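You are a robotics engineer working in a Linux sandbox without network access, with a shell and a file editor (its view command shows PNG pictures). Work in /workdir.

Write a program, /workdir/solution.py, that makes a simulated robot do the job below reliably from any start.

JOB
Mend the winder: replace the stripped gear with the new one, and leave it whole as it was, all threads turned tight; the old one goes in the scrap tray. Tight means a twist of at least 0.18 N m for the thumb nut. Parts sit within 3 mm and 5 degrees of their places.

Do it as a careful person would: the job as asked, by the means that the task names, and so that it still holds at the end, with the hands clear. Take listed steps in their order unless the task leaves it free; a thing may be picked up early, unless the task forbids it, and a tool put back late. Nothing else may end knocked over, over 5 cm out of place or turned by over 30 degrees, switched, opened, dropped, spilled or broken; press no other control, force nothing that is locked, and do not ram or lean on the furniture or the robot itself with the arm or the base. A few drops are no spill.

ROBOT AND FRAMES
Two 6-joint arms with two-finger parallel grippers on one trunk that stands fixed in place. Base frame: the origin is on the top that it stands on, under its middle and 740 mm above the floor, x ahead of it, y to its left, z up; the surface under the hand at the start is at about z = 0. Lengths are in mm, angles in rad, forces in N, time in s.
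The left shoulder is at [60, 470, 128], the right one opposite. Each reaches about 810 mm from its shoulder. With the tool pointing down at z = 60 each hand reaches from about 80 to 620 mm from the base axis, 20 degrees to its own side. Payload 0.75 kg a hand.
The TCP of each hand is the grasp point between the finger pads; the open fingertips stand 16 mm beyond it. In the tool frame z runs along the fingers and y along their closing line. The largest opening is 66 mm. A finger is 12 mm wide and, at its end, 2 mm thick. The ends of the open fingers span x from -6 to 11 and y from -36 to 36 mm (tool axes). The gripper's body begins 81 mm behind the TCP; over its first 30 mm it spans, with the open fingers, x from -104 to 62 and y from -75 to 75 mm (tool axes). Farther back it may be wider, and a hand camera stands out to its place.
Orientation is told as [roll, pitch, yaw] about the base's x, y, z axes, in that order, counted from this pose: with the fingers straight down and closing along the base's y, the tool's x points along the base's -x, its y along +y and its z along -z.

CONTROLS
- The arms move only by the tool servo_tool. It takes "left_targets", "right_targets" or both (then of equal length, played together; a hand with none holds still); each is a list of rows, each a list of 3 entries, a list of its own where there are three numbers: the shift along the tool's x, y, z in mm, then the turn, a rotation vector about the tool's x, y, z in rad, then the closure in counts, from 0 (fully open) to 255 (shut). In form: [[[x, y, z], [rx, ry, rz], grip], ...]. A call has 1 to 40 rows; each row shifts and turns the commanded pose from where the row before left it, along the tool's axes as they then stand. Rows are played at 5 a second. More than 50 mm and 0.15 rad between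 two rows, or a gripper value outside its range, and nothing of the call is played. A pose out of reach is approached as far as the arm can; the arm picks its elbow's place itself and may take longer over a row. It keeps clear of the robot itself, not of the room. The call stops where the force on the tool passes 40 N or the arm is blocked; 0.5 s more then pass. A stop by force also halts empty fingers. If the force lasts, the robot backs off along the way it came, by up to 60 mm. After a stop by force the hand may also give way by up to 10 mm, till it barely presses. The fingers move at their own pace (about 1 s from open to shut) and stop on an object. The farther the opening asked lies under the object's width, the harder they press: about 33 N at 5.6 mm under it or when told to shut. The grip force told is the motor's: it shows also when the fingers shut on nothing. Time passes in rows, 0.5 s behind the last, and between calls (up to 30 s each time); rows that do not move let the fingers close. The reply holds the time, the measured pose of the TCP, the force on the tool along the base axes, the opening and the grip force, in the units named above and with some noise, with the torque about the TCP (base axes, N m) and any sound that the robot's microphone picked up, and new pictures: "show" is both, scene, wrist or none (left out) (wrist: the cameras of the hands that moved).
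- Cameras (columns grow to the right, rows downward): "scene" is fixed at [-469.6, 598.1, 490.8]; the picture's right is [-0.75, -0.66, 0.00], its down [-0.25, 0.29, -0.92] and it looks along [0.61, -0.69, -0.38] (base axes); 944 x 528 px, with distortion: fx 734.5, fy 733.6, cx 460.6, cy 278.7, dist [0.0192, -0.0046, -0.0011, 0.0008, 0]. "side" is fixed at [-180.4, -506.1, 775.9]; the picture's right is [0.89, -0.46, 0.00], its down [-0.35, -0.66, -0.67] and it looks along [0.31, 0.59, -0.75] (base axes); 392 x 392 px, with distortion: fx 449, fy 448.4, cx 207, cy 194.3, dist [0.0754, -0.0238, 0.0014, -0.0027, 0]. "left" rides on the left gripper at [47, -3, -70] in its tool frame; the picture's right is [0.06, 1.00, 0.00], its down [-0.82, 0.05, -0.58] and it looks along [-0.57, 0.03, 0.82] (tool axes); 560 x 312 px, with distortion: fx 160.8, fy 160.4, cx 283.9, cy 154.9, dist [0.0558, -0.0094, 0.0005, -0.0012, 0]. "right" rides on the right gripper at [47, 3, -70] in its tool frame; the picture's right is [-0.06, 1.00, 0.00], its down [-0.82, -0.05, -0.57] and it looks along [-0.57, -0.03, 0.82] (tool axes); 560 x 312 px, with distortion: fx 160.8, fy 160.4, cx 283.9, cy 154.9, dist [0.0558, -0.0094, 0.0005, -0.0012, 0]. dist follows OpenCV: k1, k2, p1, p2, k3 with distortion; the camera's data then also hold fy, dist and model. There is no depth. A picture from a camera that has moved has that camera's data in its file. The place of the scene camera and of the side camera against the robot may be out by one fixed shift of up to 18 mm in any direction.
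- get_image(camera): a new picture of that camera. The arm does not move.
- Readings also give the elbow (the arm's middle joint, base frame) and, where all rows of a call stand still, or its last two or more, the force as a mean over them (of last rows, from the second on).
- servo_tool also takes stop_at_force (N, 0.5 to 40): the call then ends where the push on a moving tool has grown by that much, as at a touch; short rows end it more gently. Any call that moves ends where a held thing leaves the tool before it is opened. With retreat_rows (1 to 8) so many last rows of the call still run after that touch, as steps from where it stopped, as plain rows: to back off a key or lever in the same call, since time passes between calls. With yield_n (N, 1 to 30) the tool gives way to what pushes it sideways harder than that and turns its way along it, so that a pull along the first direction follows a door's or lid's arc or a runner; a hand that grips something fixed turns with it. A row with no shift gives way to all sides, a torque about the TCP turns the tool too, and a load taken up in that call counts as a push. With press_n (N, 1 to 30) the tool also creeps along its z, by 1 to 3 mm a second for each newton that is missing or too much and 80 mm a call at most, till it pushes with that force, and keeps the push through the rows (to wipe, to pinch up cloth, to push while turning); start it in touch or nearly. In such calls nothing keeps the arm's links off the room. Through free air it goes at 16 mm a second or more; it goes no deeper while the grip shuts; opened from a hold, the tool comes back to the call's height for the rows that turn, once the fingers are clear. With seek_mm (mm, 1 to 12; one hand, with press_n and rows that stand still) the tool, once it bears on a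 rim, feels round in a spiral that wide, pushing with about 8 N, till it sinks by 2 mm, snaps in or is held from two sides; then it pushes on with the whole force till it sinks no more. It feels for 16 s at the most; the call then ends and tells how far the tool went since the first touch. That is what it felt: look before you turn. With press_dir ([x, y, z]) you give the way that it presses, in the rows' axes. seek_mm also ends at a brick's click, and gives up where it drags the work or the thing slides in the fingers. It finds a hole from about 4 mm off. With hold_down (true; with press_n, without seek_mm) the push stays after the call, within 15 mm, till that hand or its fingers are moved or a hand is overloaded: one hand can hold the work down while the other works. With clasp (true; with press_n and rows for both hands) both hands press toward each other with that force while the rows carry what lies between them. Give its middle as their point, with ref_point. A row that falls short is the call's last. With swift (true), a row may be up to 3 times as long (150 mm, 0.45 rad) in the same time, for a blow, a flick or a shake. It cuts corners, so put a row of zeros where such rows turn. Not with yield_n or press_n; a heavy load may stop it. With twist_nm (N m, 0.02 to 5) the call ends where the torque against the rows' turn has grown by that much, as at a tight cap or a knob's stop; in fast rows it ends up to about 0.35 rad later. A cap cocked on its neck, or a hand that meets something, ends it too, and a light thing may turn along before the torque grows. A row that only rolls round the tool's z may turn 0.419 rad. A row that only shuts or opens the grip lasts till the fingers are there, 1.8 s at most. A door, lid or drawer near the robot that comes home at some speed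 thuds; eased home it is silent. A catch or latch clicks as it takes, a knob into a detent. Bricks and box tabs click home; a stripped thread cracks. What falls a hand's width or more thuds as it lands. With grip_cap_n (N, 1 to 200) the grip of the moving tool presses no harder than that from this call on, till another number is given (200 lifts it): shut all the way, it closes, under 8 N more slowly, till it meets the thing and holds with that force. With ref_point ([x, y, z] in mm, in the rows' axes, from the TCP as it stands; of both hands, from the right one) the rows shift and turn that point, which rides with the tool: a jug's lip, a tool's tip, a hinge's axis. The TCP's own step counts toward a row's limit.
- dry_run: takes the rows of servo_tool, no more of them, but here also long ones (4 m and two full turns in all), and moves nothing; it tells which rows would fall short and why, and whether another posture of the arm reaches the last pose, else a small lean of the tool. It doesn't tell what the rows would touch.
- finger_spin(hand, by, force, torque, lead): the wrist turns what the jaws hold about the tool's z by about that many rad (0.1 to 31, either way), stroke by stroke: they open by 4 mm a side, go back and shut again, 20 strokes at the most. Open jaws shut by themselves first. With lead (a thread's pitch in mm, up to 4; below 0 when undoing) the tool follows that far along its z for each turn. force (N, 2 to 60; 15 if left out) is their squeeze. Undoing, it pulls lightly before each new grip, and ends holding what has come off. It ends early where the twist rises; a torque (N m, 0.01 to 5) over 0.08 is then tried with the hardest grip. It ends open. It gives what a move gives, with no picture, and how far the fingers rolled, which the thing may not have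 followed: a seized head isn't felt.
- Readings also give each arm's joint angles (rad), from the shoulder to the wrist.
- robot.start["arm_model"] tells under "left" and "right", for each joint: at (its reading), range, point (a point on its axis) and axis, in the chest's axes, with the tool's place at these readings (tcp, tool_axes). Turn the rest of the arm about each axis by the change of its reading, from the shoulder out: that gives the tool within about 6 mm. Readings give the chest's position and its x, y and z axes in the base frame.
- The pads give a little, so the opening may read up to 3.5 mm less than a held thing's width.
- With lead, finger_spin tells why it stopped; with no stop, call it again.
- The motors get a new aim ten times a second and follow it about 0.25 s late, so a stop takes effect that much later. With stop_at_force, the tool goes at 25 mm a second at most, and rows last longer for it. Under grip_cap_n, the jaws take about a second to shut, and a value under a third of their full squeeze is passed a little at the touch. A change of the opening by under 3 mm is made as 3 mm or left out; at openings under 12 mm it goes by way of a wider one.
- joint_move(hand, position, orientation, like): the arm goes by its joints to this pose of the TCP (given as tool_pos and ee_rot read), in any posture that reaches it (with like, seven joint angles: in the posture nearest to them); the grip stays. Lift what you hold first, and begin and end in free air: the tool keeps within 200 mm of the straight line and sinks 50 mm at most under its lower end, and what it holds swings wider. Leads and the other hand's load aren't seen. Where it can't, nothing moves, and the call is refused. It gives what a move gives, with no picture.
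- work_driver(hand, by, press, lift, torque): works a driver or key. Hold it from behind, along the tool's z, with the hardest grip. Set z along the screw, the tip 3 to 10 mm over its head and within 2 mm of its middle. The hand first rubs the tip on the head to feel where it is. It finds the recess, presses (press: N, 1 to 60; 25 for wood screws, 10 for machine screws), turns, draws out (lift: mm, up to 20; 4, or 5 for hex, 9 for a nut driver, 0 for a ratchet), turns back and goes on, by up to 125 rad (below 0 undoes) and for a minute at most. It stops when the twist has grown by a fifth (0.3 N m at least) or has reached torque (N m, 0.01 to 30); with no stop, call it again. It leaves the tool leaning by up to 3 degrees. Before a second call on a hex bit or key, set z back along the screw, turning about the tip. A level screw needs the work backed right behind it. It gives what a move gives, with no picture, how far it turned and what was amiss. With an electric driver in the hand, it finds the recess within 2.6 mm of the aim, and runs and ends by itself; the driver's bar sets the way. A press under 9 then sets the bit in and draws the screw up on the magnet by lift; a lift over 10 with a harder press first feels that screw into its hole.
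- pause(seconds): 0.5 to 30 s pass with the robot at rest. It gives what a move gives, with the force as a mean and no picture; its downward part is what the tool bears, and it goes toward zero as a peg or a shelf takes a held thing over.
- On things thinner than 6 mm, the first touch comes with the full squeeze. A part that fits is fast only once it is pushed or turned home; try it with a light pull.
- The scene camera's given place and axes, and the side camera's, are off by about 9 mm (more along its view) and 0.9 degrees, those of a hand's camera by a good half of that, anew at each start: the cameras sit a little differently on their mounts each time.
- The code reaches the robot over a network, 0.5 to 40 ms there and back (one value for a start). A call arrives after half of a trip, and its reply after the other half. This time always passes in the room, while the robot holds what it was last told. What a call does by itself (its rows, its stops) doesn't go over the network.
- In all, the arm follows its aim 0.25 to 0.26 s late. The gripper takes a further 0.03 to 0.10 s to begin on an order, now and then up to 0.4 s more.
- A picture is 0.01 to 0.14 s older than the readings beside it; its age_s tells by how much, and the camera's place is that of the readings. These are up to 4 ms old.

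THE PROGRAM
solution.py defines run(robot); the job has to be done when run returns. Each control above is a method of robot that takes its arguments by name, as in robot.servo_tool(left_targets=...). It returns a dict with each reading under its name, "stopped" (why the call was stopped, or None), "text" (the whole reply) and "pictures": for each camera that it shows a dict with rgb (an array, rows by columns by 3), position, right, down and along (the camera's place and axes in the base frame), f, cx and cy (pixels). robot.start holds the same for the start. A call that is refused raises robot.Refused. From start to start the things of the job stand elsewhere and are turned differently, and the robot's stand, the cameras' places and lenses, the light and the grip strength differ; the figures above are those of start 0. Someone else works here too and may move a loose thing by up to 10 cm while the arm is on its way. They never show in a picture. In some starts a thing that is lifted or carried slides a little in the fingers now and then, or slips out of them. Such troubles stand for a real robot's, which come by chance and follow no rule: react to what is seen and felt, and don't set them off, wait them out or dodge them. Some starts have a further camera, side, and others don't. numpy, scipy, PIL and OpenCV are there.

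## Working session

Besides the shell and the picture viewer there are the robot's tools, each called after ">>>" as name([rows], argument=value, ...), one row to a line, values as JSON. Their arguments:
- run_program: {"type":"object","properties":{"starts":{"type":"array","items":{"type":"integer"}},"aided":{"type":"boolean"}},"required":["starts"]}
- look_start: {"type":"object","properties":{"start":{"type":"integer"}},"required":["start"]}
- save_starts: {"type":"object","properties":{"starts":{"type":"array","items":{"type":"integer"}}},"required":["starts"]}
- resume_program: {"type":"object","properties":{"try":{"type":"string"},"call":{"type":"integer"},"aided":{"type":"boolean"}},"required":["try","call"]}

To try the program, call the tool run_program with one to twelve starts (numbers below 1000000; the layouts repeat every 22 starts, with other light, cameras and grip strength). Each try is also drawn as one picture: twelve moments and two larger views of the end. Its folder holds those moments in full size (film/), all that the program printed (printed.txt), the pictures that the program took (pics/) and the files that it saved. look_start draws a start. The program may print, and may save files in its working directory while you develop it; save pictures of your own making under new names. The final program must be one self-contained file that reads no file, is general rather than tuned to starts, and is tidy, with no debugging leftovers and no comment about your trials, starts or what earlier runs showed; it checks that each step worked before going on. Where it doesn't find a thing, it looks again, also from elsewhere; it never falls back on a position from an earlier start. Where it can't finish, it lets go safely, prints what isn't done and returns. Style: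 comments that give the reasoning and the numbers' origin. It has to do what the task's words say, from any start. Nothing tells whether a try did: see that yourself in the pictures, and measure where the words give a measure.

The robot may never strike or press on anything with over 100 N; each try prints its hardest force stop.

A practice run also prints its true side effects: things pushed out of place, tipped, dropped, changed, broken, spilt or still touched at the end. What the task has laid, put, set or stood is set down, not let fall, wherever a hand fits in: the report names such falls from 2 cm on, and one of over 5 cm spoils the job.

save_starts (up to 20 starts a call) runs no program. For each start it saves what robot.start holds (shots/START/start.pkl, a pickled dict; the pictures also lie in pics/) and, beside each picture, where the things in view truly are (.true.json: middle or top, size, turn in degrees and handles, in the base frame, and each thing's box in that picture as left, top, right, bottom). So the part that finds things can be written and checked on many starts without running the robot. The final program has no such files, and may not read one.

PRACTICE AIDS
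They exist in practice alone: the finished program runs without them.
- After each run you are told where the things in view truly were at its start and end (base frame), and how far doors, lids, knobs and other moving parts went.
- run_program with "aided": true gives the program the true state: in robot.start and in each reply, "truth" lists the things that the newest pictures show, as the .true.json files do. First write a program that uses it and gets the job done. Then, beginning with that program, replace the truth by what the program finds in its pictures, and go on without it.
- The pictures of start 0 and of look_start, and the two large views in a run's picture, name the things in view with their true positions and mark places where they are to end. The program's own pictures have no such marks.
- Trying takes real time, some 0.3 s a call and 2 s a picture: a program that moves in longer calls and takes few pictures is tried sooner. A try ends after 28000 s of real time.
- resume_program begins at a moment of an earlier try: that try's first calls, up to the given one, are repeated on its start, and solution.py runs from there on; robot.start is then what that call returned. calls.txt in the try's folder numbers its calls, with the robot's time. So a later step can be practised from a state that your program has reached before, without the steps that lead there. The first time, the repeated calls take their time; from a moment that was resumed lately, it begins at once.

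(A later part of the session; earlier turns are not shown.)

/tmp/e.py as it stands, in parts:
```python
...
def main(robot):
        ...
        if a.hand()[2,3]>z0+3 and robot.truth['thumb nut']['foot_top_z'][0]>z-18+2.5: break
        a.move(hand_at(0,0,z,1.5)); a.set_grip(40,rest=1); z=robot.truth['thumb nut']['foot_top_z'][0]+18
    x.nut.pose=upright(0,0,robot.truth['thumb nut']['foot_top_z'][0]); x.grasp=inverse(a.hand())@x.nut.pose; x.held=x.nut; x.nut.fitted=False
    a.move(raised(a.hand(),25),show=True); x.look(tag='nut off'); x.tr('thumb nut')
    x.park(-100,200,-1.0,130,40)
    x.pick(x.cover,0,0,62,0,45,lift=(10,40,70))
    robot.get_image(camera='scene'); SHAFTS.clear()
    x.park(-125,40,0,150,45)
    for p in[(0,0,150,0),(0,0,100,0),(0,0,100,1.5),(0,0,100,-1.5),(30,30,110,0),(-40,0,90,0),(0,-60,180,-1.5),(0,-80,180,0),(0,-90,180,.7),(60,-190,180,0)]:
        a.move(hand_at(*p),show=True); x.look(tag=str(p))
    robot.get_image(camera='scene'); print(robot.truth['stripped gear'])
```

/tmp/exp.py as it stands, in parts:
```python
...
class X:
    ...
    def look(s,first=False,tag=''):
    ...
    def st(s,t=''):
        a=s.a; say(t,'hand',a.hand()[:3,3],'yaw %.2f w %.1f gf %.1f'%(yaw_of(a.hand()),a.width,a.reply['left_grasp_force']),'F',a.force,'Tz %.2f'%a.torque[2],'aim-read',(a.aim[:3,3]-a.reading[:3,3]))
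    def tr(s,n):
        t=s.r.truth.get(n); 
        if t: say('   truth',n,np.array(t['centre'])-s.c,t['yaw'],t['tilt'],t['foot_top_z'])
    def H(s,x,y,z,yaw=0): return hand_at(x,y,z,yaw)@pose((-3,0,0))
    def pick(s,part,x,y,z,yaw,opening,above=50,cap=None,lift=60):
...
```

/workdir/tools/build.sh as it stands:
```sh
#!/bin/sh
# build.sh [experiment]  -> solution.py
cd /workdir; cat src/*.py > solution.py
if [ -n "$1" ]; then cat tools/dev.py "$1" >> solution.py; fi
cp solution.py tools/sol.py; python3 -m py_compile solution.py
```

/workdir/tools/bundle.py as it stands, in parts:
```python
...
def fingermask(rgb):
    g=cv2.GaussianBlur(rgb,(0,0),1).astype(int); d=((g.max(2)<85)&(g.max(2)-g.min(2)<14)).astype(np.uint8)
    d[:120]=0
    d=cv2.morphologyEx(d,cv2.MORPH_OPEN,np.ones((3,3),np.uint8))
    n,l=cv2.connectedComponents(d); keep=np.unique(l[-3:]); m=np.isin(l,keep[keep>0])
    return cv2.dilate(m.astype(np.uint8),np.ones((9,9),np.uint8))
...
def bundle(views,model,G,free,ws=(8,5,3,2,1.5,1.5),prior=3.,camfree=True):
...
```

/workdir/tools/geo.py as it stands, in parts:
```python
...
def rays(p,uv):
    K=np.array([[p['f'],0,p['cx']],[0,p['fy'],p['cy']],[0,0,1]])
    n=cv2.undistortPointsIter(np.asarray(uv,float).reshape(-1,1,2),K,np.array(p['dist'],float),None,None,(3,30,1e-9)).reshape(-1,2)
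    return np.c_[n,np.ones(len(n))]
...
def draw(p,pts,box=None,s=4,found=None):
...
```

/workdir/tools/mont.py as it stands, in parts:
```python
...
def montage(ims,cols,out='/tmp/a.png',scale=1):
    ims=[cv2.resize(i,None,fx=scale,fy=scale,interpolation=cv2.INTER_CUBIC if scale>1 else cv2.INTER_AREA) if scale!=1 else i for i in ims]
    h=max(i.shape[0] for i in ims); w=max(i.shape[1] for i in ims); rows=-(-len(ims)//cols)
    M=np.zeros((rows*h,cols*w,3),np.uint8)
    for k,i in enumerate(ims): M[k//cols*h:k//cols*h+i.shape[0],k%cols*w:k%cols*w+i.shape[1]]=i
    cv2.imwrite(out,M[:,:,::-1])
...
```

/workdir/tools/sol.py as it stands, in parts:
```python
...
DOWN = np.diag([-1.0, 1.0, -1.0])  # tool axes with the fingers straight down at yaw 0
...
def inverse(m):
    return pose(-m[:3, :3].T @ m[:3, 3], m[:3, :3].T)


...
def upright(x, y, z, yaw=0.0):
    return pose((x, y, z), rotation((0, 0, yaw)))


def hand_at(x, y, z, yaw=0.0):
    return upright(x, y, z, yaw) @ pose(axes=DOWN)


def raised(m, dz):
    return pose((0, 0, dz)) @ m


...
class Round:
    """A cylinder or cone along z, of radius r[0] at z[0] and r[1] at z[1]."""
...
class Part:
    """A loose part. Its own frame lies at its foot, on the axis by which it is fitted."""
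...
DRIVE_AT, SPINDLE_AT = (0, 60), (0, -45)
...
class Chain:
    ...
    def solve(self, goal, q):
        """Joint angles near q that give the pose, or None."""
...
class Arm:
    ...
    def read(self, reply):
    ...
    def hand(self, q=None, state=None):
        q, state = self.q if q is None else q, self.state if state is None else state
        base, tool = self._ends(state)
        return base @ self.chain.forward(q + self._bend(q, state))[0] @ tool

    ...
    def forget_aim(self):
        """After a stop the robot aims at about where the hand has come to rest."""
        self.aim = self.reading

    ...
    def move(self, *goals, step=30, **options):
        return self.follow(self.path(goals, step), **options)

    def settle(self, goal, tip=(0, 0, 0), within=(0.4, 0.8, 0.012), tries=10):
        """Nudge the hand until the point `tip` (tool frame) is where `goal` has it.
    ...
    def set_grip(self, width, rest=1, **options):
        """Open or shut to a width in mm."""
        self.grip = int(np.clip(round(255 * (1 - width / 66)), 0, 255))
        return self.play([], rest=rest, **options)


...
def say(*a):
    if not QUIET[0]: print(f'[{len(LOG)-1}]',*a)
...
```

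View /tmp/a.png

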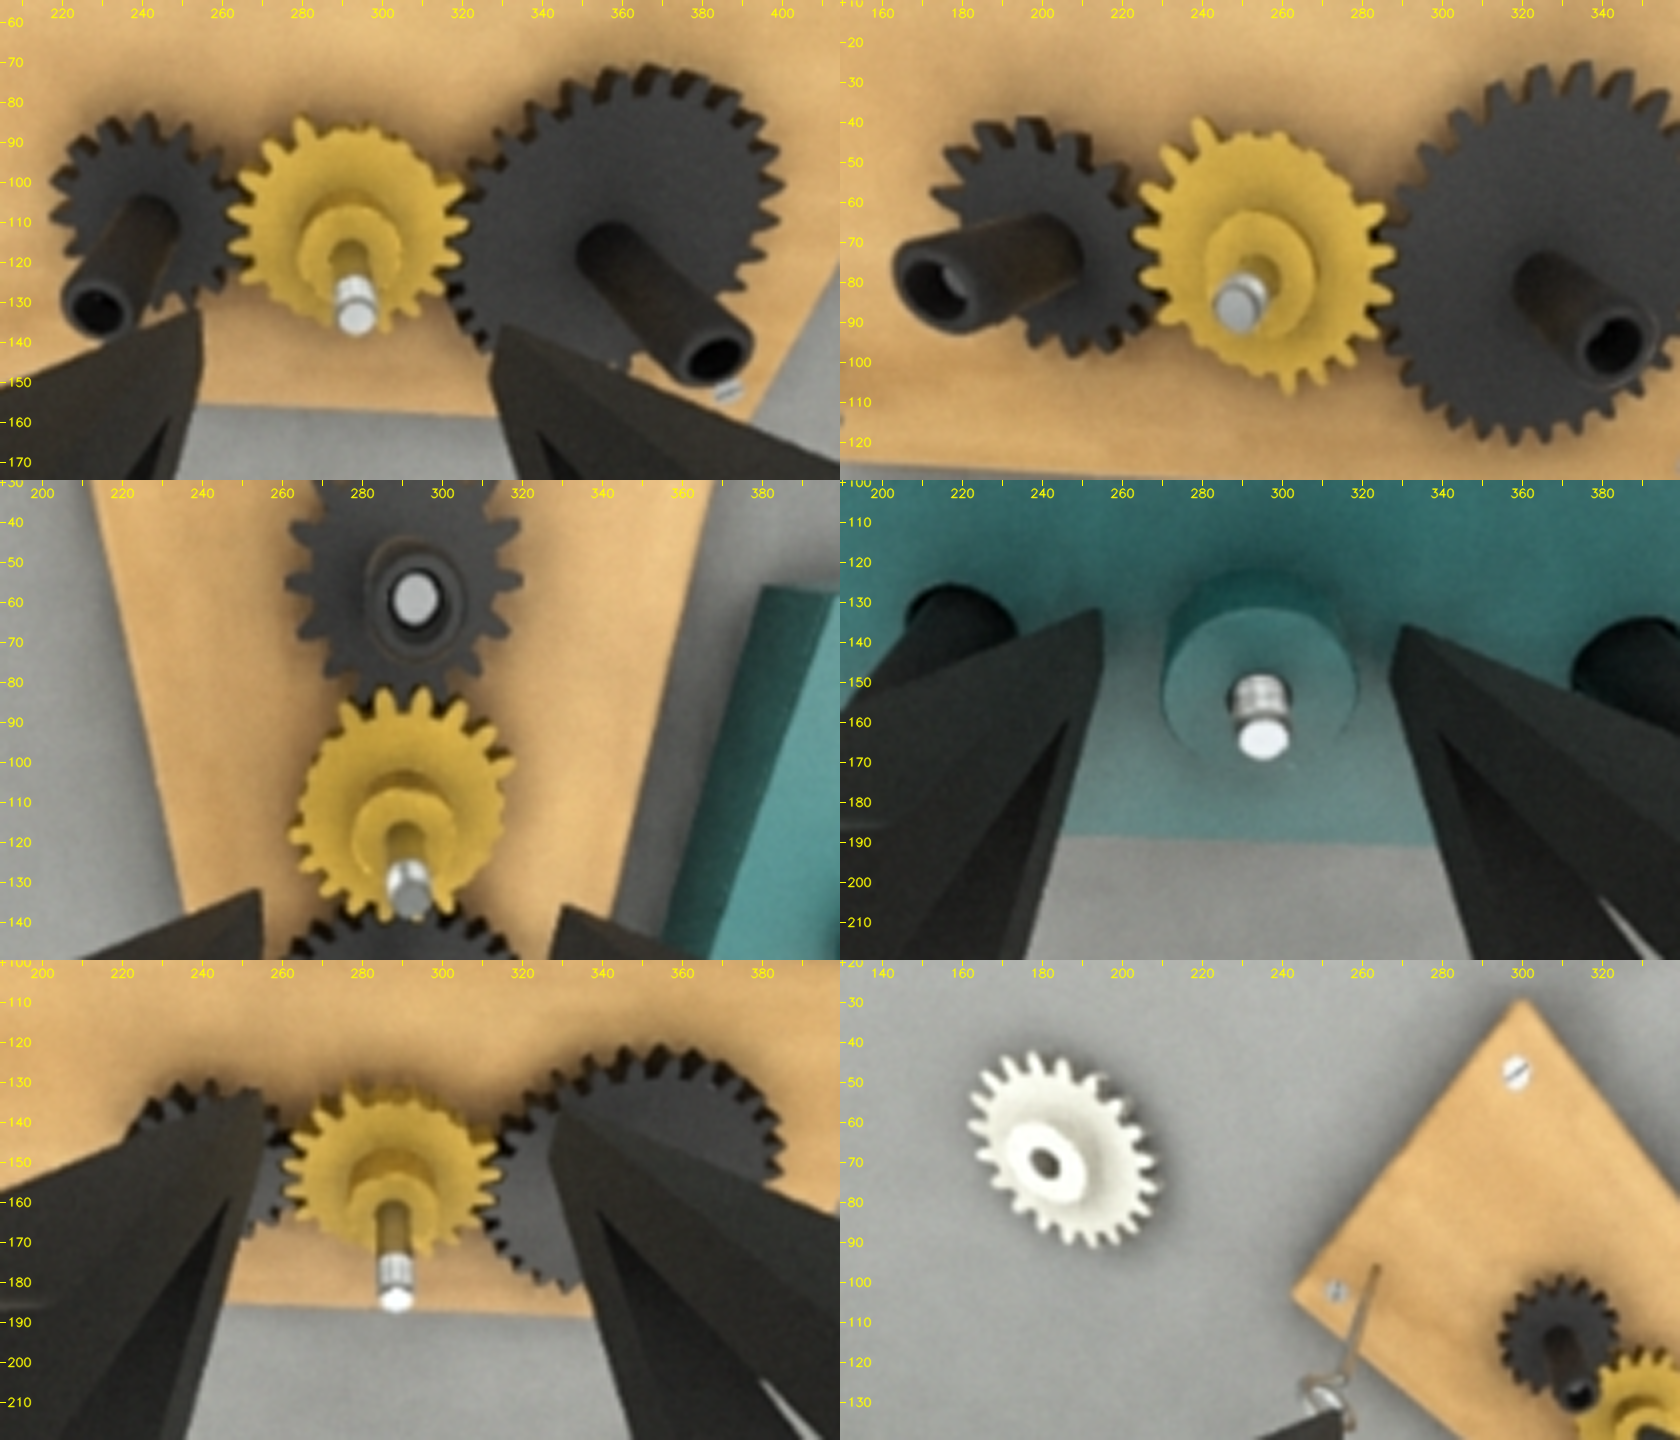

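```bash
cd /workdir; cat tools/bundle.py
```

```text
import sys; sys.path.insert(0,'/workdir/tools')
from geo import *; from mont import *
def fingermask(rgb):
    g=cv2.GaussianBlur(rgb,(0,0),1).astype(int); d=((g.max(2)<85)&(g.max(2)-g.min(2)<14)).astype(np.uint8)
    d[:120]=0
    d=cv2.morphologyEx(d,cv2.MORPH_OPEN,np.ones((3,3),np.uint8))
    n,l=cv2.connectedComponents(d); keep=np.unique(l[-3:]); m=np.isin(l,keep[keep>0])
    return cv2.dilate(m.astype(np.uint8),np.ones((9,9),np.uint8))
def model_samples(M,C):
    # M: list of (prim, pose)
    Ps=[];Ts=[];Vs=[]
    for pr,B in M:
        P,Tn,V=samples(pr,ap(inv(B),C[:3,3])); Ps.append(ap(B,P)); Ts.append(Tn@B[:3,:3].T); Vs.append(V)
    return np.vstack(Ps),np.vstack(Ts),np.concatenate(Vs)
def corr(p,C,M,w,mask,thr=6):
    P,Tn,V=model_samples(M,C); ok=V>0
    for pr,B in M: ok&=~hidden(pr,ap(inv(B),C[:3,3]),ap(inv(B),P))
    Ci=inv(C); X=ap(Ci,P); uv=proj(p,X); t=proj(p,ap(Ci,P+.1*Tn))-uv; t/=np.linalg.norm(t,axis=1)[:,None]+1e-9; nr=np.c_[-t[:,1],t[:,0]]
    H,Wd=p['rgb'].shape[:2]
    ok&=(X[:,2]>10)&(uv[:,0]>3)&(uv[:,0]<Wd-4)&(uv[:,1]>3)&(uv[:,1]<H-4)
    i=np.flatnonzero(ok); i=i[mask[uv[i,1].round().astype(int),uv[i,0].round().astype(int)]==0]
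    if len(i)==0: return i,uv[i],nr[i],uv[i],np.zeros(0)
    s,g=search(p['rgb'].astype(np.float32),uv[i],nr[i],w)
    k=g>thr
    return i[k],(uv[i]+s[:,None]*nr[i])[k],nr[i][k],uv[i],np.clip(g[k]/30,0,1)*np.where(V[i][k]==1,1,.5)
def bundle(views,model,G,free,ws=(8,5,3,2,1.5,1.5),prior=3.,camfree=True):
    # views: list of dict(p,C,mask); model(G,view)->list
    G=dict(G); G0=dict(G)
    for it,w in enumerate(ws):
        cs=[corr(v['p'],v['C'],model(G,v),w,v['mask']) for v in views]
        fr=free if w<=3 else []
        for gn in range(3):
            nv=len(views); N=6*nv+len(fr); H=np.zeros((N,N)); b=np.zeros(N); allr=[]
            for k,(v,c) in enumerate(zip(views,cs)):
                def r(C,G,P=None):
                    if P is None: P=model_samples(model(G,v),v['C'])[0][c[0]]
                    return ((proj(v['p'],ap(inv(C),P))-c[1])*c[2]).sum(1)
                P=model_samples(model(G,v),v['C'])[0][c[0]]
                r0=r(v['C'],G,P); J=np.zeros((len(r0),N))
                for j in range(6):
                    d=np.zeros(6); d[j]=1e-2 if j<3 else 1e-4; J[:,6*k+j]=(r(v['C']@D(d),G,P)-r0)/d[j]
                for j,n in enumerate(fr):
                    G2=dict(G); G2[n]+=1e-2; J[:,6*nv+j]=(r(v['C'],G2)-r0)/1e-2
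                wt=c[4]/(1+(r0/(.25*w))**2)**2/.3**2; H+=J.T@(J*wt[:,None]); b+=J.T@(wt*r0); v['res']=r0
                H[6*k:6*k+6,6*k:6*k+6]+=np.diag([1/25]*3+[1/.03**2]*3)*(1 if camfree else 1e8)
            for j,n in enumerate(fr): H[6*nv+j,6*nv+j]+=1/prior**2; b[6*nv+j]+=(G[n]-G0[n])/prior**2
            x=-np.linalg.solve(H,b)
            for k,v in enumerate(views): v['C']=v['C']@D(x[6*k:6*k+6])
            for j,n in enumerate(fr): G[n]+=x[6*nv+j]
    sd=np.sqrt(np.diag(np.linalg.inv(H)))
    print(' '.join(f'{n}={G[n]:.2f}({sd[6*nv+j]:.2f})' for j,n in enumerate(free)))
    for v,c in zip(views,cs): v['c']=c
    return G
```

```bash
cd /workdir; cat > tools/m1.py <<'EOF'
from bundle import *
import pickle
I=np.eye(4)
L=pickle.load(open('/workdir/runs/009_start5/log.pkl','rb'))
G=dict(bx0=-57.,bx1=57.,by0=-124,by1=124,bz=16,cz=43.3,br=12.5,bz1=58.5,nr=13.1,nz=70.5,cx=43.9,cy0=-74,cy1=104,sr=7,sr2=7,si=4.3,si2=4.3,dz=76,kz=70,pr=3.3,pr2=2.8,pz=68,pz1=60,hr=10,hz=40,gz=26,gx=35,gy=-108,gr=1.5,h1=8.3,h2=8.3,h3=4.2)
def model(g,v):
    M=[('box',g['bx0'],g['bx1'],g['by0'],g['by1'],0,g['bz']),('cyl',g['gx'],g['gy'],16,g['gr'],120,g['gr'])]
    cov=v['i']<153; z0=g['cz'] if cov else g['gz']
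    M+=[('cyl',0,60,z0,g['sr'],g['dz'],g['sr']),('cyl',0,-45,z0,g['sr2'],g['kz'],g['sr2'])]
    M+=[('cyl',0,60,g['dz']+.02,g['si'],g['dz']+.03,g['si']),('cyl',0,-45,g['kz']+.02,g['si2'],g['kz']+.03,g['si2'])]
    if cov: M+=[('box',-g['cx'],g['cx'],g['cy0'],g['cy1'],g['bz'],g['cz']),('cyl',0,0,g['cz'],g['br'],g['bz1'],g['br']),('cyl',0,60,g['cz']+.02,g['h1'],g['cz']+.03,g['h1']),('cyl',0,-45,g['cz']+.02,g['h2'],g['cz']+.03,g['h2'])]
    else: M+=[('cyl',0,0,g['gz'],g['hr'],g['hz'],g['hr']),('cyl',0,0,g['hz'],g['pr'],g['pz1'],g['pr'])]
    if v['i']<40: M+=[('cyl',0,0,g['bz1'],g['nr'],g['nz'],g['nr'])]
    else: M+=[('cyl',0,0,g['pz1'],g['pr2'],g['pz'],g['pr2'])]
    return [(m,I) for m in M]
views=[]
for i in [27,28,37,39,144,145,151,162,163,164,165,166,167,168,169,170]:
    e=L[i]; p=e['out']['pictures']['left']; views.append(dict(i=i,p=p,C=e['notes'][0]['camera'],C0=e['notes'][0]['camera'],mask=fingermask(p['rgb'])))
for v in views[7:]:
    pass
# guide foot & ring by triangulation
def tri(obs):
    A=np.zeros((3,3));b=np.zeros(3)
    for i,uv in obs:
        C=L[i]['notes'][0]['camera']; d=(rays(L[i]['out']['pictures']['left'],[uv])@C[:3,:3].T)[0]; d/=np.linalg.norm(d); Pm=np.eye(3)-np.outer(d,d); A+=Pm; b+=Pm@C[:3,3]
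    return np.linalg.solve(A,b)
f=tri([(170,(263.5,96)),(163,(183,130)),(166,(144,99)),(151,(158,149))]); print('foot',f); G['gx'],G['gy']=f[:2]
print('ring',tri([(170,(250,129)),(162,(149,167)),(165,(312,276)),(169,(262,147))]))
G=bundle(views,model,G,[k for k in G if k not in('cy0','cy1','dz','kz')],ws=(3,3,2,2,1.5,1.5))
for v in views: print(v['i'],v['C'][:3,3]-v['C0'][:3,3],np.median(np.abs(v['res'])).round(2))
ims=[draw(v['p'],v['c'][3],(100,20,460,220),2.3) for v in views if v['i'] in(151,163,166,165)]
montage(ims,2)
EOF
cd tools; python3 m1.py
```

```text
foot [  29.108 -108.158   17.167]
ring [  31.163 -108.083  117.682]
bx0=-57.76(0.03) bx1=57.25(0.07) by0=-124.67(0.10) by1=124.54(0.11) bz=14.50(0.10) cz=43.51(0.04) br=13.30(0.03) bz1=58.40(0.10) nr=13.34(0.03) nz=69.92(0.09) cx=43.95(0.03) sr=6.85(0.02) sr2=6.79(0.02) si=4.09(0.02) si2=4.08(0.01) pr=3.96(0.03) pr2=2.99(0.02) pz=67.56(0.07) pz1=55.69(0.14) hr=10.95(0.03) hz=38.20(0.13) gz=26.63(0.11) gx=27.94(0.04) gy=-108.32(0.06) gr=1.76(0.03) h1=8.27(0.02) h2=8.39(0.02) h3=4.20(3.00)
27 [-0.713 -0.333  0.021] 0.24
28 [ 0.185 -0.294  0.273] 0.22
37 [-0.093 -0.553 -0.141] 0.2
39 [-0.131 -0.576  0.549] 0.19
144 [-0.697 -1.018 -0.09 ] 0.15
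145 [ 0.003 -1.029 -0.073] 0.17
151 [ 0.039 -1.208 -0.077] 0.17
162 [-0.318 -0.987 -0.327] 0.22
163 [-0.37  -0.752 -0.621] 0.13
164 [ 0.973 -0.968 -0.274] 0.31
165 [-0.666 -0.585  0.027] 0.27
166 [-0.076 -1.104 -0.433] 0.21
167 [-0.467 -0.551 -0.671] 0.18
168 [ 0.62  -1.384  0.491] 0.26
169 [-0.711 -1.722 -0.889] 0.19
170 [-2.557 -2.377 -1.605] 0.23
```

View /tmp/a.png

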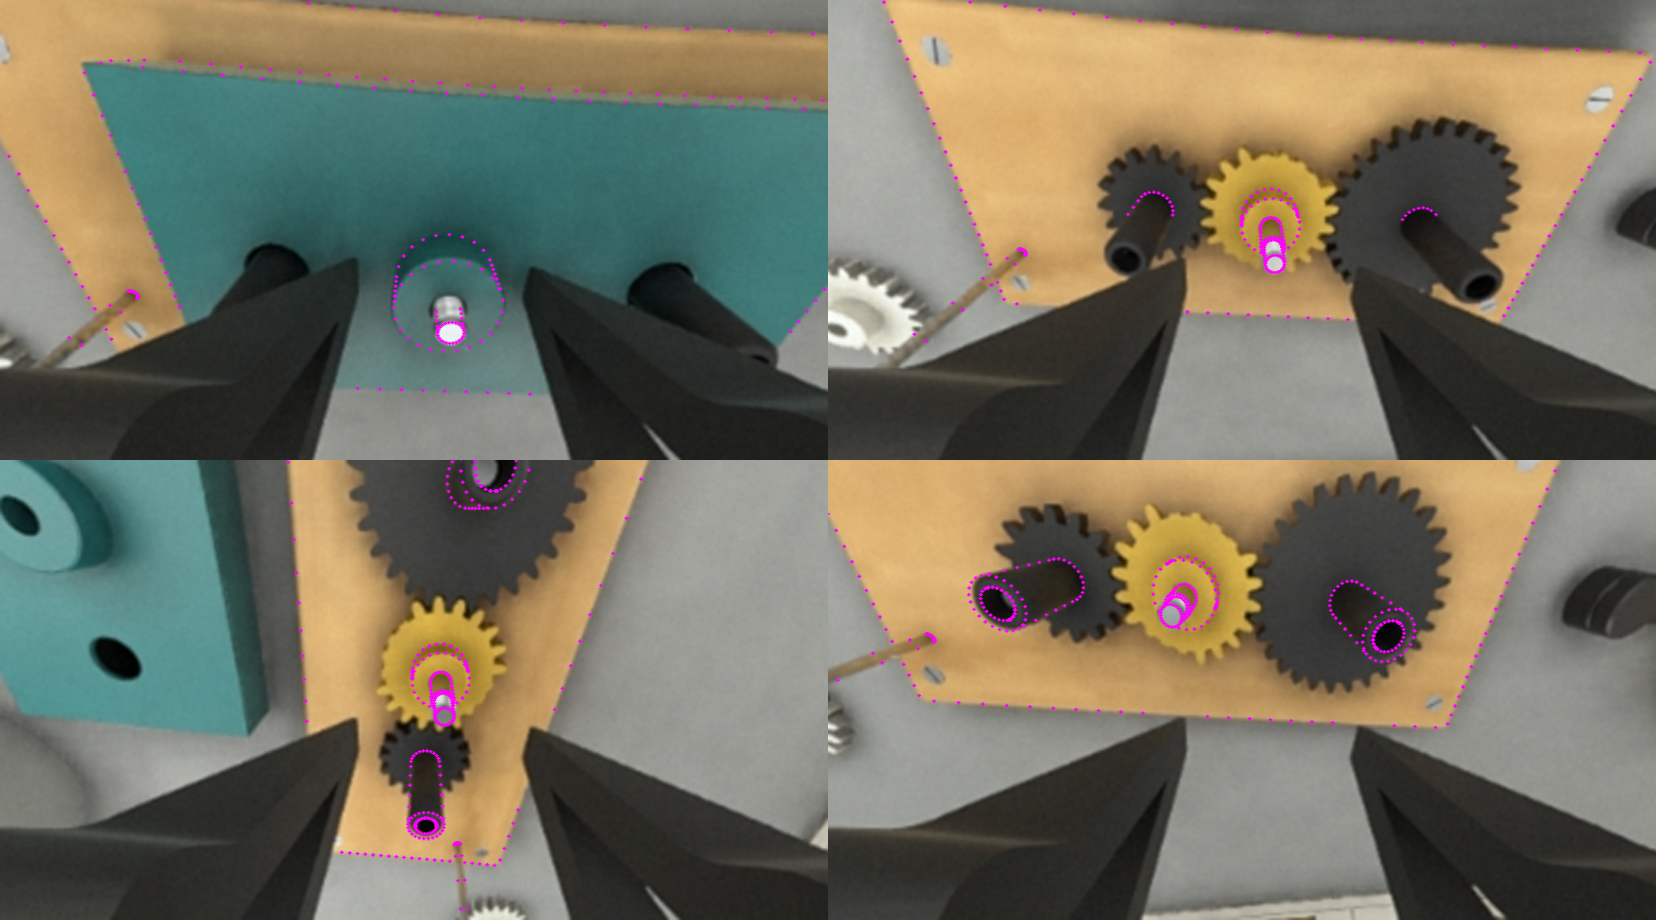

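```bash
cd /workdir; sed -i "s/^RESUME=.*/RESUME=('009_start5',170)/; s/,(60,-190,180,0)\]/]/; /print(robot.truth\['stripped/d" /tmp/e.py; cat >> /tmp/e.py <<'EOF'
    x.extra=[Round(6.85,(27,76),at=DRIVE_AT),Round(6.85,(27,70),at=SPINDLE_AT),Round(4,(40,56)),Round(3,(56,68))]
    old=Part('stripped gear',[Round(25,(0,9),rims=(False,False),sides=False),Round(11,(9,21))],upright(0,0,18)); x.parts.append(old); x.old=old
    a.move(hand_at(0,0,150,1.2))
    x.pick(old,0,0,46,1.2,40,above=60,lift=(25,58))
    for off in((0,0),(1.5,0),(0,3)):
        g=lambda z:upright(off[0],off[1],z)@inverse(x.grasp)
        a.move(g(78)); a.move(g(72),step=5); a.settle(g(72),tip=x.grasp[:3,3],tries=5); x.st('settled %s'%str(off)); say('foot',(a.hand()@x.grasp)[:3,3])
        for z in(62,50,35,17):
            a.move(g(z),step=4,learn=False,show=z in(62,17)); f=(a.hand()@x.grasp)[:3,3]; say('to',z,'foot',f,'F',a.force,a.torque); 
            if f[2]>z+3.5: x.tr(old.name); break
        x.tr(old.name)
        if f[2]>25:
            o=robot.servo_tool(left_targets=[[[0,0,0],[0,0,0],255]]*3,press_n=8,seek_mm=4,show='wrist'); a.read(o); a.forget_aim(); say('foot',(a.hand()@x.grasp)[:3,3],a.force); x.tr(old.name)
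        a.move(raised(a.hand(),80-(a.hand()@x.grasp)[2,3]),step=8,learn=False); x.st('up')
        if f[2]>25:
            e=Rotation.from_matrix(a.reading[:3,:3]@DOWN).as_euler('xyz'); a.aim=raised(a.reading,10)
            o=robot.joint_move(hand='left',position=a.aim[:3,3].tolist(),orientation=e.tolist()); a.read(o); x.st('joint_move')
EOF
cat tools/x_head.py /tmp/e.py > /tmp/exp.py; tools/build.sh /tmp/exp.py
```

```text
(no output)
```

>>> resume_program(try="009_start5", call=170, aided=true)

```text
start 5: the program ran to its end; ended at 440 s after 43 calls; force stops 0; side effects: winder worn is still touched; picture: runs/010_start5/film.png
truly, at the start (base frame, mm): drive gear middle [235.0, 160.0, 47.0], turned -90.0 degrees; cone gear middle [235.0, 55.0, 44.0], turned -90.0 degrees; new gear middle [307.0, -101.0, 11.0], turned -74.0 degrees; gear cover middle [235.0, 115.0, 37.0], turned -90.0 degrees; thumb nut middle [235.0, 100.0, 65.0], turned -90.0 degrees; crank middle [235.0, 181.0, 88.0], turned -90.0 degrees; yarn cone middle [235.0, 55.0, 99.0], turned -90.0 degrees; winder scrap top [230.0, 390.0, 4.0], turned -90.0 degrees; scrap tray middle [230.0, 390.0, 11.0], turned -90.0 degrees; leaflet middle [535.0, 228.0, 133.0], turned -79.0 degrees; yarn cake middle [565.0, -405.0, 30.0], turned -180.0 degrees; yarn cake middle [600.0, -510.0, 30.0], turned -180.0 degrees
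truly, at the end (base frame, mm): drive gear middle [235.0, 160.0, 47.0], turned -90.0 degrees; cone gear middle [235.0, 55.0, 44.0], turned -90.0 degrees; new gear middle [307.0, -101.0, 11.0], turned -74.0 degrees; gear cover middle [111.0, 148.0, 21.0], turned -90.0 degrees; thumb nut middle [135.0, 300.0, 6.0], turned -48.0 degrees; crank middle [234.0, 295.0, 20.0], turned -90.0 degrees; yarn cone middle [131.0, -50.0, 41.0], turned -90.0 degrees; stripped gear middle [234.0, 101.0, 101.0], turned -89.0 degrees; winder scrap top [230.0, 390.0, 4.0], turned -90.0 degrees; scrap tray middle [230.0, 390.0, 11.0], turned -90.0 degrees; leaflet middle [535.0, 228.0, 133.0], turned -79.0 degrees; yarn cake middle [565.0, -405.0, 30.0], turned -180.0 degrees; yarn cake middle [600.0, -510.0, 30.0], turned -180.0 degrees
 yaw 1.20 w 19.6 gf 32.9 F [ 0.6 -2.8 -2.3] Tz -0.02 aim-read [-2.79  0.31  3.81]
[185] foot [-0.26 -0.18 71.98]
[186] to 62 foot [ 0.48  0.01 63.15] F [ 2.  -1.1  6. ] [0.32 0.25 0.  ]
[187] to 50 foot [ 0.31 -0.45 58.29] F [ 1.6 -2.7 22.7] [0.51 0.46 0.03]
[187]    truth stripped gear [ 0. -1. 69.] -90.0 0 [59.0, 80.0]
[187]    truth stripped gear [ 0. -1. 69.] -90.0 0 [59.0, 80.0]
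[188]   > the left tool went since the first touch: [-0.8, 1.0, -40.3]
[188]   > stopped in row 3 (left hand): it sank and bears again, or is held from two sides; the commanded pose is now the measured one
[188] foot [ 0.6   0.23 17.99] [-0.5  0.9  0.6]
[188]    truth stripped gear [ 0.  0. 29.] -89.0 2 [17.0, 41.0]
[189] up hand [ -2.18   5.06 109.25] yaw 1.19 w 19.6 gf 32.8 F [ 0.8  0.5 -9. ] Tz -0.06 aim-read [ 0.75 -2.27 11.78]
[190] joint_move hand [ -3.67   8.08 111.5 ] yaw 1.20 w 19.6 gf 32.7 F [-4.3  9.8 -4.9] Tz -0.02 aim-read [ 1.3 -3.1  7.6]
[197] settled (1.5, 0) hand [ 2.4   4.21 98.98] yaw 1.20 w 19.6 gf 32.6 F [ 3.7 -7.8 -4.4] Tz -0.01 aim-read [-0.75 -1.33 16.83]
[197] foot [ 1.02  1.16 70.92]
[198] to 62 foot [-0.3   0.88 59.73] F [ 1.2 -2.3  5.4] [ 0.28  0.08 -0.02]
[199] to 50 foot [-0.04  0.52 47.63] F [ 1.3 -3.8  5.9] [0.3  0.15 0.02]
[200] to 35 foot [-0.02  0.61 33.1 ] F [ 0.7 -4.7  6.2] [ 0.32  0.05 -0.01]
[201] to 17 foot [-0.03  0.52 17.81] F [ 1.6 -5.3 14.4] [0.26 0.16 0.06]
[201]    truth stripped gear [ 0.  0. 29.] -89.0 1 [18.0, 40.0]
[202] up hand [  0.68   3.66 108.24] yaw 1.20 w 19.6 gf 32.8 F [-0.7 -0.7 -8.9] Tz 0.00 aim-read [ 1.28 -3.85 19.78]
[209] settled (0, 3) hand [ 1.13  5.53 99.83] yaw 1.20 w 19.6 gf 33.0 F [ 1.5 -3.4 -0.8] Tz 0.02 aim-read [ 0.58 -0.24  9.48]
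[209] foot [-0.12  2.49 71.76]
[210] to 62 foot [-0.52  2.72 67.25] F [-2.8  1.3 16.9] [0.1  0.13 0.08]
[210]    truth stripped gear [-1.  2. 78.] -90.0 0 [67.0, 89.0]
[210]    truth stripped gear [-1.  2. 78.] -90.0 0 [67.0, 89.0]
[211]   > the left tool went since the first touch: [1.0, -2.4, -49.5]
[211]   > stopped in row 3 (left hand): it sank and bears again, or is held from two sides; the commanded pose is now the measured one
[211] foot [ 0.04  0.41 17.56] [-0.4  0.6 -0.1]
[211]    truth stripped gear [ 0.  0. 29.] -89.0 1 [18.0, 40.0]
[212] up hand [  2.15   1.12 115.8 ] yaw 1.20 w 19.6 gf 32.5 F [-1.4 -0.8 -9.8] Tz 0.00 aim-read [ 0.73 -1.41 12.44]
[213] joint_move hand [  0.61   3.77 118.19] yaw 1.20 w 19.6 gf 33.4 F [-6.  11.3 -5.2] Tz 0.05 aim-read [ 1.4 -2.7  7.5]
```

```bash
cd /workdir; cat runs/010*/printed.txt | head -22; tail -22 runs/010*/calls.txt | tr '\n' ';'
```

```text
[172] look above match 0.79 n 285 hand [  0.98   2.15 109.78] moved [-0.46 -0.57  0.32] tilt [-0.27 -0.1 ]
[173] look near match 0.80 n 276 hand [ 1.47  2.11 68.9 ] moved [ 0.2  -0.14  0.02] tilt [-0.31 -0.17]
[177] look at match 0.80 n 271 hand [ 1.06  3.42 46.01] moved [0.25 0.05 0.43] tilt [ 0.02 -0.02]
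[177] open hand [ 1.06  3.42 46.01] yaw 1.20 w 40.2 gf 0.0 F [ 1.6 -4.7  0.9] Tz 0.07 aim-read [-2.7  -1.12  2.91]
[178] shut hand [ 1.61  3.03 46.15] yaw 1.20 w 19.6 gf 33.3 F [ 1.2 -2.5  1.2] Tz 0.03 aim-read [-3.2  -0.72  2.81]
[178] look shut match 0.81 n 209 hand [ 1.43  2.98 46.07] moved [-0.18 -0.07 -0.06] tilt [-0.21 -0.04]
[179] lifted hand [ 1.05  3.24 69.11] yaw 1.20 w 19.6 gf 33.1 F [  1.1  -2.8 -10.4] Tz -0.03 aim-read [-2.54 -1.7  12.8 ]
[179] look lift match 0.82 n 150 hand [ 1.1   3.46 69.1 ] moved [0.06 0.16 0.07] tilt [-0.2   0.16]
[179]    truth stripped gear [ 0.  0. 52.] -90.0 0 [41.0, 63.0]
[180] lifted hand [ -0.51   4.14 102.33] yaw 1.20 w 19.6 gf 33.2 F [ 0.9 -0.2 -8.8] Tz -0.06 aim-read [-2.32 -2.46 13.3 ]
[180] look lift match 0.82 n 127 hand [ -0.48   4.25 102.2 ] moved [ 0.05  0.06 -0.03] tilt [0.55 0.43]
[180]    truth stripped gear [-2.  1. 85.] -90.0 1 [74.0, 96.0]
[185] settled (0, 0) hand [  1.3    2.87 100.03] yaw 1.20 w 19.6 gf 32.9 F [ 0.6 -2.8 -2.3] Tz -0.02 aim-read [-2.79  0.31  3.81]
[185] foot [-0.26 -0.18 71.98]
[186] to 62 foot [ 0.48  0.01 63.15] F [ 2.  -1.1  6. ] [0.32 0.25 0.  ]
[187] to 50 foot [ 0.31 -0.45 58.29] F [ 1.6 -2.7 22.7] [0.51 0.46 0.03]
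[187]    truth stripped gear [ 0. -1. 69.] -90.0 0 [59.0, 80.0]
[187]    truth stripped gear [ 0. -1. 69.] -90.0 0 [59.0, 80.0]
[188]   > the left tool went since the first touch: [-0.8, 1.0, -40.3]
[188]   > stopped in row 3 (left hand): it sank and bears again, or is held from two sides; the commanded pose is now the measured one
[188] foot [ 0.6   0.23 17.99] [-0.5  0.9  0.6]
[188]    truth stripped gear [ 0.  0. 29.] -89.0 2 [17.0, 41.0]
192 402.3 s servo_tool;193 403.2 s servo_tool;194 404.1 s servo_tool;195 405.2 s servo_tool;196 406.1 s servo_tool;197 407.1 s servo_tool;198 408.9 s servo_tool;199 410.6 s servo_tool;200 412.6 s servo_tool;201 414.7 s servo_tool;202 417.4 s servo_tool;203 418.6 s servo_tool;204 419.7 s servo_tool;205 420.6 s servo_tool;206 421.6 s servo_tool;207 422.5 s servo_tool;208 423.4 s servo_tool;209 424.4 s servo_tool;210 426.1 s servo_tool;211 436.4 s servo_tool;212 439.2 s servo_tool;213 439.9 s joint_move;
```

```bash
cd /workdir; sed -i "s/^RESUME=.*/RESUME=('010_start5',213)/" /tmp/e.py; cat >> /tmp/e.py <<'EOF'
    def foot(): return (a.hand()@x.grasp)[:3,3]
    def seek(n=8,mm=4):
        o=robot.servo_tool(left_targets=[[[0,0,0],[0,0,0],255]]*3,press_n=n,seek_mm=mm,show='wrist'); a.read(o); a.forget_aim(); say('foot',foot(),a.force,a.torque); x.tr(x.held.name if x.held is not x.cover else 'gear cover')
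    def put(home,entry,first,n=8,yaw=0):
        g=lambda z:upright(home[0,3],home[1,3],z,yaw)@inverse(x.grasp)
        a.move(raised(a.hand(),max(0,entry+25-foot()[2])),g(entry+25),show=True); x.look(tag='over'); a.move(g(entry+4),step=8,show=True); x.look(tag='entry'); a.settle(g(entry+4),tip=x.grasp[:3,3],within=(.7,2,.015),tries=4); say('foot',foot())
        a.move(g(first),step=4,learn=False); say('foot',foot(),a.force)
        for k in range(3):
            seek(n)
            if foot()[2]<home[2,3]+1: break
    def leave(w,dz=70):
        p=x.held; x.held=None; p.pose=p.home; p.fitted=True; a.set_grip(w,rest=1); x.st('open'); a.move(raised(a.hand(),dz),step=15,show=True); x.look(tag='left'); x.tr(p.name if p is not x.cover else 'gear cover')
    put(old.home,68,60,yaw=.157); leave(36,90)
    x.pick(x.cover,-124.5,33,45,0,45,lift=(100,)); x.grasp=inverse(x.H(0,0,45))@upright(0,0,0)
EOF
cat tools/x_head.py /tmp/e.py > /tmp/exp.py; tools/build.sh /tmp/exp.py; grep -n "truth gear cover\|parked" runs/009*/printed.txt; python3 - <<'EOF'
import pickle
L=pickle.load(open('/workdir/runs/009_start5/log.pkl','rb'))
for i in(152,155,158,159,161,170): print(i,[(t['centre'],t['yaw'],t['tilt']) for t in L[i]['out']['truth'] if t['name']=='gear cover'])
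EOF
```

```text
3:[161] look parked match 0.97 n 105 hand [-122.46   41.2   150.76] moved [-0.03  0.25  0.7 ] tilt [-0.29  0.01]
152 [([235.0, 115.0, 37.0], -90.0, 0)]
155 [([235.0, 114.0, 109.0], -90.0, 0)]
158 [([111.0, 156.0, 36.0], -90.0, 0)]
159 [([111.0, 156.0, 21.0], -90.0, 0)]
161 [([111.0, 148.0, 21.0], -90.0, 0)]
170 [([111.0, 148.0, 21.0], -90.0, 0)]
```

```bash
cd /workdir; python3 - <<'EOF'
import pickle
L=pickle.load(open('/workdir/runs/009_start5/log.pkl','rb'))
for i in(158,159,160,161): o=L[i]['out']; print(i,o['t'],o['left_tool_pos'],o['left_ee_rot'],o['left_gripper_width'],o['left_ft_force'],len(L[i]['args']['left_targets']))
print(L[161]['args']['left_targets'][:3])
EOF
python3 - <<'EOF'
s=open('/tmp/e.py').read()
s=s[:s.index("    x.pick(x.cover,-124.5")]+'''    x.cover.pose=upright(-124,33,0); x.pick(x.cover,-124,33,45,0,45,lift=(100,))
    x.extra=x.extra[:2]
    put(x.cover.home,76,62); leave(45,70)
    x.extra=[Round(6.85,(43.5,76),at=DRIVE_AT),Round(6.85,(43.5,70),at=SPINDLE_AT)]; old.fitted=False
    a.move(hand_at(-100,200,130,1.2)); x.nut.pose=upright(-100,200,0); x.pick(x.nut,-100,200,18.5,1.2,42,lift=(100,)); x.nut.home=upright(0,0,66.3)
    put(x.nut.home,68,65,yaw=.3)
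'''
open('/tmp/e.py','w').write(s)
EOF
cat tools/x_head.py /tmp/e.py > /tmp/exp.py; tools/build.sh /tmp/exp.py
```

```text
158 318.7 [121.9, 145.4, 58.0] [0.04, -0.044, -0.004] 27.2 [-0.1, -2.2, 5.3] 7
159 320.7 [121.4, 145.1, 43.2] [0.041, -0.042, -0.007] 27.2 [1.8, -5.3, 14.6] 7
160 321.8 [121.5, 145.0, 43.2] [0.039, -0.042, -0.007] 44.8 [-1.0, 0.6, 13.0] 2
161 324.2 [122.1, 144.9, 148.7] [0.035, -0.047, 0.004] 45.2 [0.5, -0.5, -9.3] 9
[[[-2.3507931541273592, -4.586869659011455, -16.20840053977939], [0.03464751623255695, -0.008810585038171247, -0.0046818181926162146], 81], [[-0.615508398383696, -0.549520662070961, -11.400529408464585], [0.005651806341868278, -0.0015961090144833582, 0.0006084844323520527], 81], [[0.6524330642432119, 0.24552472804251124, -17.548108480562313], [-1.2690469900382967e-05, 0.0008125214244212235, 0.0003627405581634227], 81]]
```

>>> resume_program(try="010_start5", call=213, aided=true)

```text
start 5: the program ran to its end; ended at 570 s after 50 calls; force stops 0; side effects: winder nut is still touched; picture: runs/011_start5/film.png
truly, at the start (base frame, mm): drive gear middle [235.0, 160.0, 47.0], turned -90.0 degrees; cone gear middle [235.0, 55.0, 44.0], turned -90.0 degrees; new gear middle [307.0, -101.0, 11.0], turned -74.0 degrees; gear cover middle [235.0, 115.0, 37.0], turned -90.0 degrees; thumb nut middle [235.0, 100.0, 65.0], turned -90.0 degrees; crank middle [235.0, 181.0, 88.0], turned -90.0 degrees; yarn cone middle [235.0, 55.0, 99.0], turned -90.0 degrees; winder scrap top [230.0, 390.0, 4.0], turned -90.0 degrees; scrap tray middle [230.0, 390.0, 11.0], turned -90.0 degrees; leaflet middle [535.0, 228.0, 133.0], turned -79.0 degrees; yarn cake middle [565.0, -405.0, 30.0], turned -180.0 degrees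; yarn cake middle [600.0, -510.0, 30.0], turned -180.0 degrees
truly, at the end (base frame, mm): drive gear middle [235.0, 160.0, 47.0], turned -90.0 degrees; cone gear middle [235.0, 55.0, 44.0], turned -90.0 degrees; new gear middle [307.0, -101.0, 11.0], turned -74.0 degrees; gear cover middle [235.0, 116.0, 37.0], turned -89.0 degrees; thumb nut middle [235.0, 100.0, 72.0], turned -24.0 degrees; crank middle [234.0, 295.0, 20.0], turned -90.0 degrees; yarn cone middle [131.0, -50.0, 41.0], turned -90.0 degrees; stripped gear middle [235.0, 100.0, 29.0], turned -54.0 degrees; winder scrap top [230.0, 390.0, 4.0], turned -90.0 degrees; scrap tray middle [230.0, 390.0, 11.0], turned -90.0 degrees; leaflet middle [535.0, 228.0, 133.0], turned -79.0 degrees; yarn cake middle [565.0, -405.0, 30.0], turned -180.0 degrees; yarn cake middle [600.0, -510.0, 30.0], turned -180.0 degrees
7 n 127 hand [-121.11   32.41   44.49] moved [ 0.1   0.06 -0.01] tilt [-0.59 -0.34]
[232] lifted hand [-119.99   33.75  144.77] yaw 0.00 w 27.2 gf 33.0 F [ 0.1 -0.4 -9.6] Tz -0.04 aim-read [11.83 -7.34 16.68]
[232] look lift match 0.75 n 44 hand [-119.82   33.72  144.98] moved [0.15 0.02 0.21] tilt [0.3  0.22]
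[233] look over match 0.96 n 49 hand [  6.31   2.46 142.04] moved [0.22 0.19 0.41] tilt [ 0.31 -0.4 ]
[234] look entry match 0.87 n 46 hand [  1.14  -0.88 121.36] moved [0.42 0.05 0.23] tilt [-0.17 -0.39]
[237] foot [-0.25  0.25 79.14]
[238] foot [ 0.14  2.16 61.75] [ 1.  -0.4  4.8]
[239]   > the left tool went since the first touch: [-1.2, 0.4, 0.2]
[239] foot [ 0.84  1.38 17.18] [-2.7  9.9  7.6] [-0.53 -0.35 -0.04]
[239]    truth gear cover [-1. 16. 37.] -89.0 0 [16.0, 59.0]
[240] open hand [ 1.5  -0.91 61.9 ] yaw 0.01 w 44.6 gf 0.1 F [-1.4  2.8  7.3] Tz 0.04 aim-read [ 1.4  2.5 -0.1]
[241] look left match 0.67 n 376 hand [ 11.55  -5.84 129.47] moved [-0.18 -1.07 -0.69] tilt [-2.28 -1.7 ]
[241]    truth gear cover [ 0. 16. 37.] -89.0 0 [16.0, 59.0]
[243] look above match 0.89 n 101 hand [-94.97 198.57  73.77] moved [-0.29 -0.54  0.57] tilt [-0.24 -0.7 ]
[244] look near match 0.82 n 54 hand [-96.81 200.21  36.48] moved [-0.08 -0.01  0.01] tilt [-0.45  0.  ]
[253] look at match 0.83 n 31 hand [-98.61 203.28  18.39] moved [ 0.01  0.1  -0.04] tilt [0.26 0.05]
[253] open hand [-98.61 203.28  18.39] yaw 1.20 w 42.2 gf 0.1 F [-2.4  3.  -5.5] Tz 0.12 aim-read [ 4.77 -3.96  3.99]
[254] shut hand [-97.99 203.18  18.69] yaw 1.20 w 25.6 gf 32.7 F [-1.5 -2.3  0.6] Tz -0.04 aim-read [ 4.17 -3.86  3.69]
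[254] look shut match 0.84 n 31 hand [-98.02 203.33  18.63] moved [-0.03  0.14 -0.06] tilt [0.26 0.05]
[255] lifted hand [-96.22 200.11 120.93] yaw 1.20 w 25.6 gf 33.1 F [ 0.5 -2.8 -9.3] Tz 0.00 aim-read [ 1.68 -2.65  7.94]
[255] look lift match 0.87 n 129 hand [-96.16 199.92 120.76] moved [ 0.02 -0.23 -0.08] tilt [-0.89 -0.27]
[255]    truth thumb nut [-97. 196. 108.] -48.0 1 [102.0, 115.0]
[256] look over match 0.78 n 219 hand [  3.13   4.29 104.23] moved [-0.24  0.74 -0.33] tilt [0.6  0.44]
[257] look entry match 0.79 n 201 hand [-0.26  2.9  86.35] moved [ 0.22  0.09 -0.08] tilt [0.48 0.13]
[261] foot [-0.11  0.53 68.8 ]
[262] foot [-0.77 -0.44 65.59] [-1.6 -0.3 10.2]
[263]   > the left tool went since the first touch: [-0.5, -0.6, -1.6]
[263] foot [-0.31 -1.   63.76] [19.4 -4.9 17.8] [0.2  0.49 0.01]
[263]    truth thumb nut [ 0.  0. 72.] -24.0 0 [66.0, 78.0]
```

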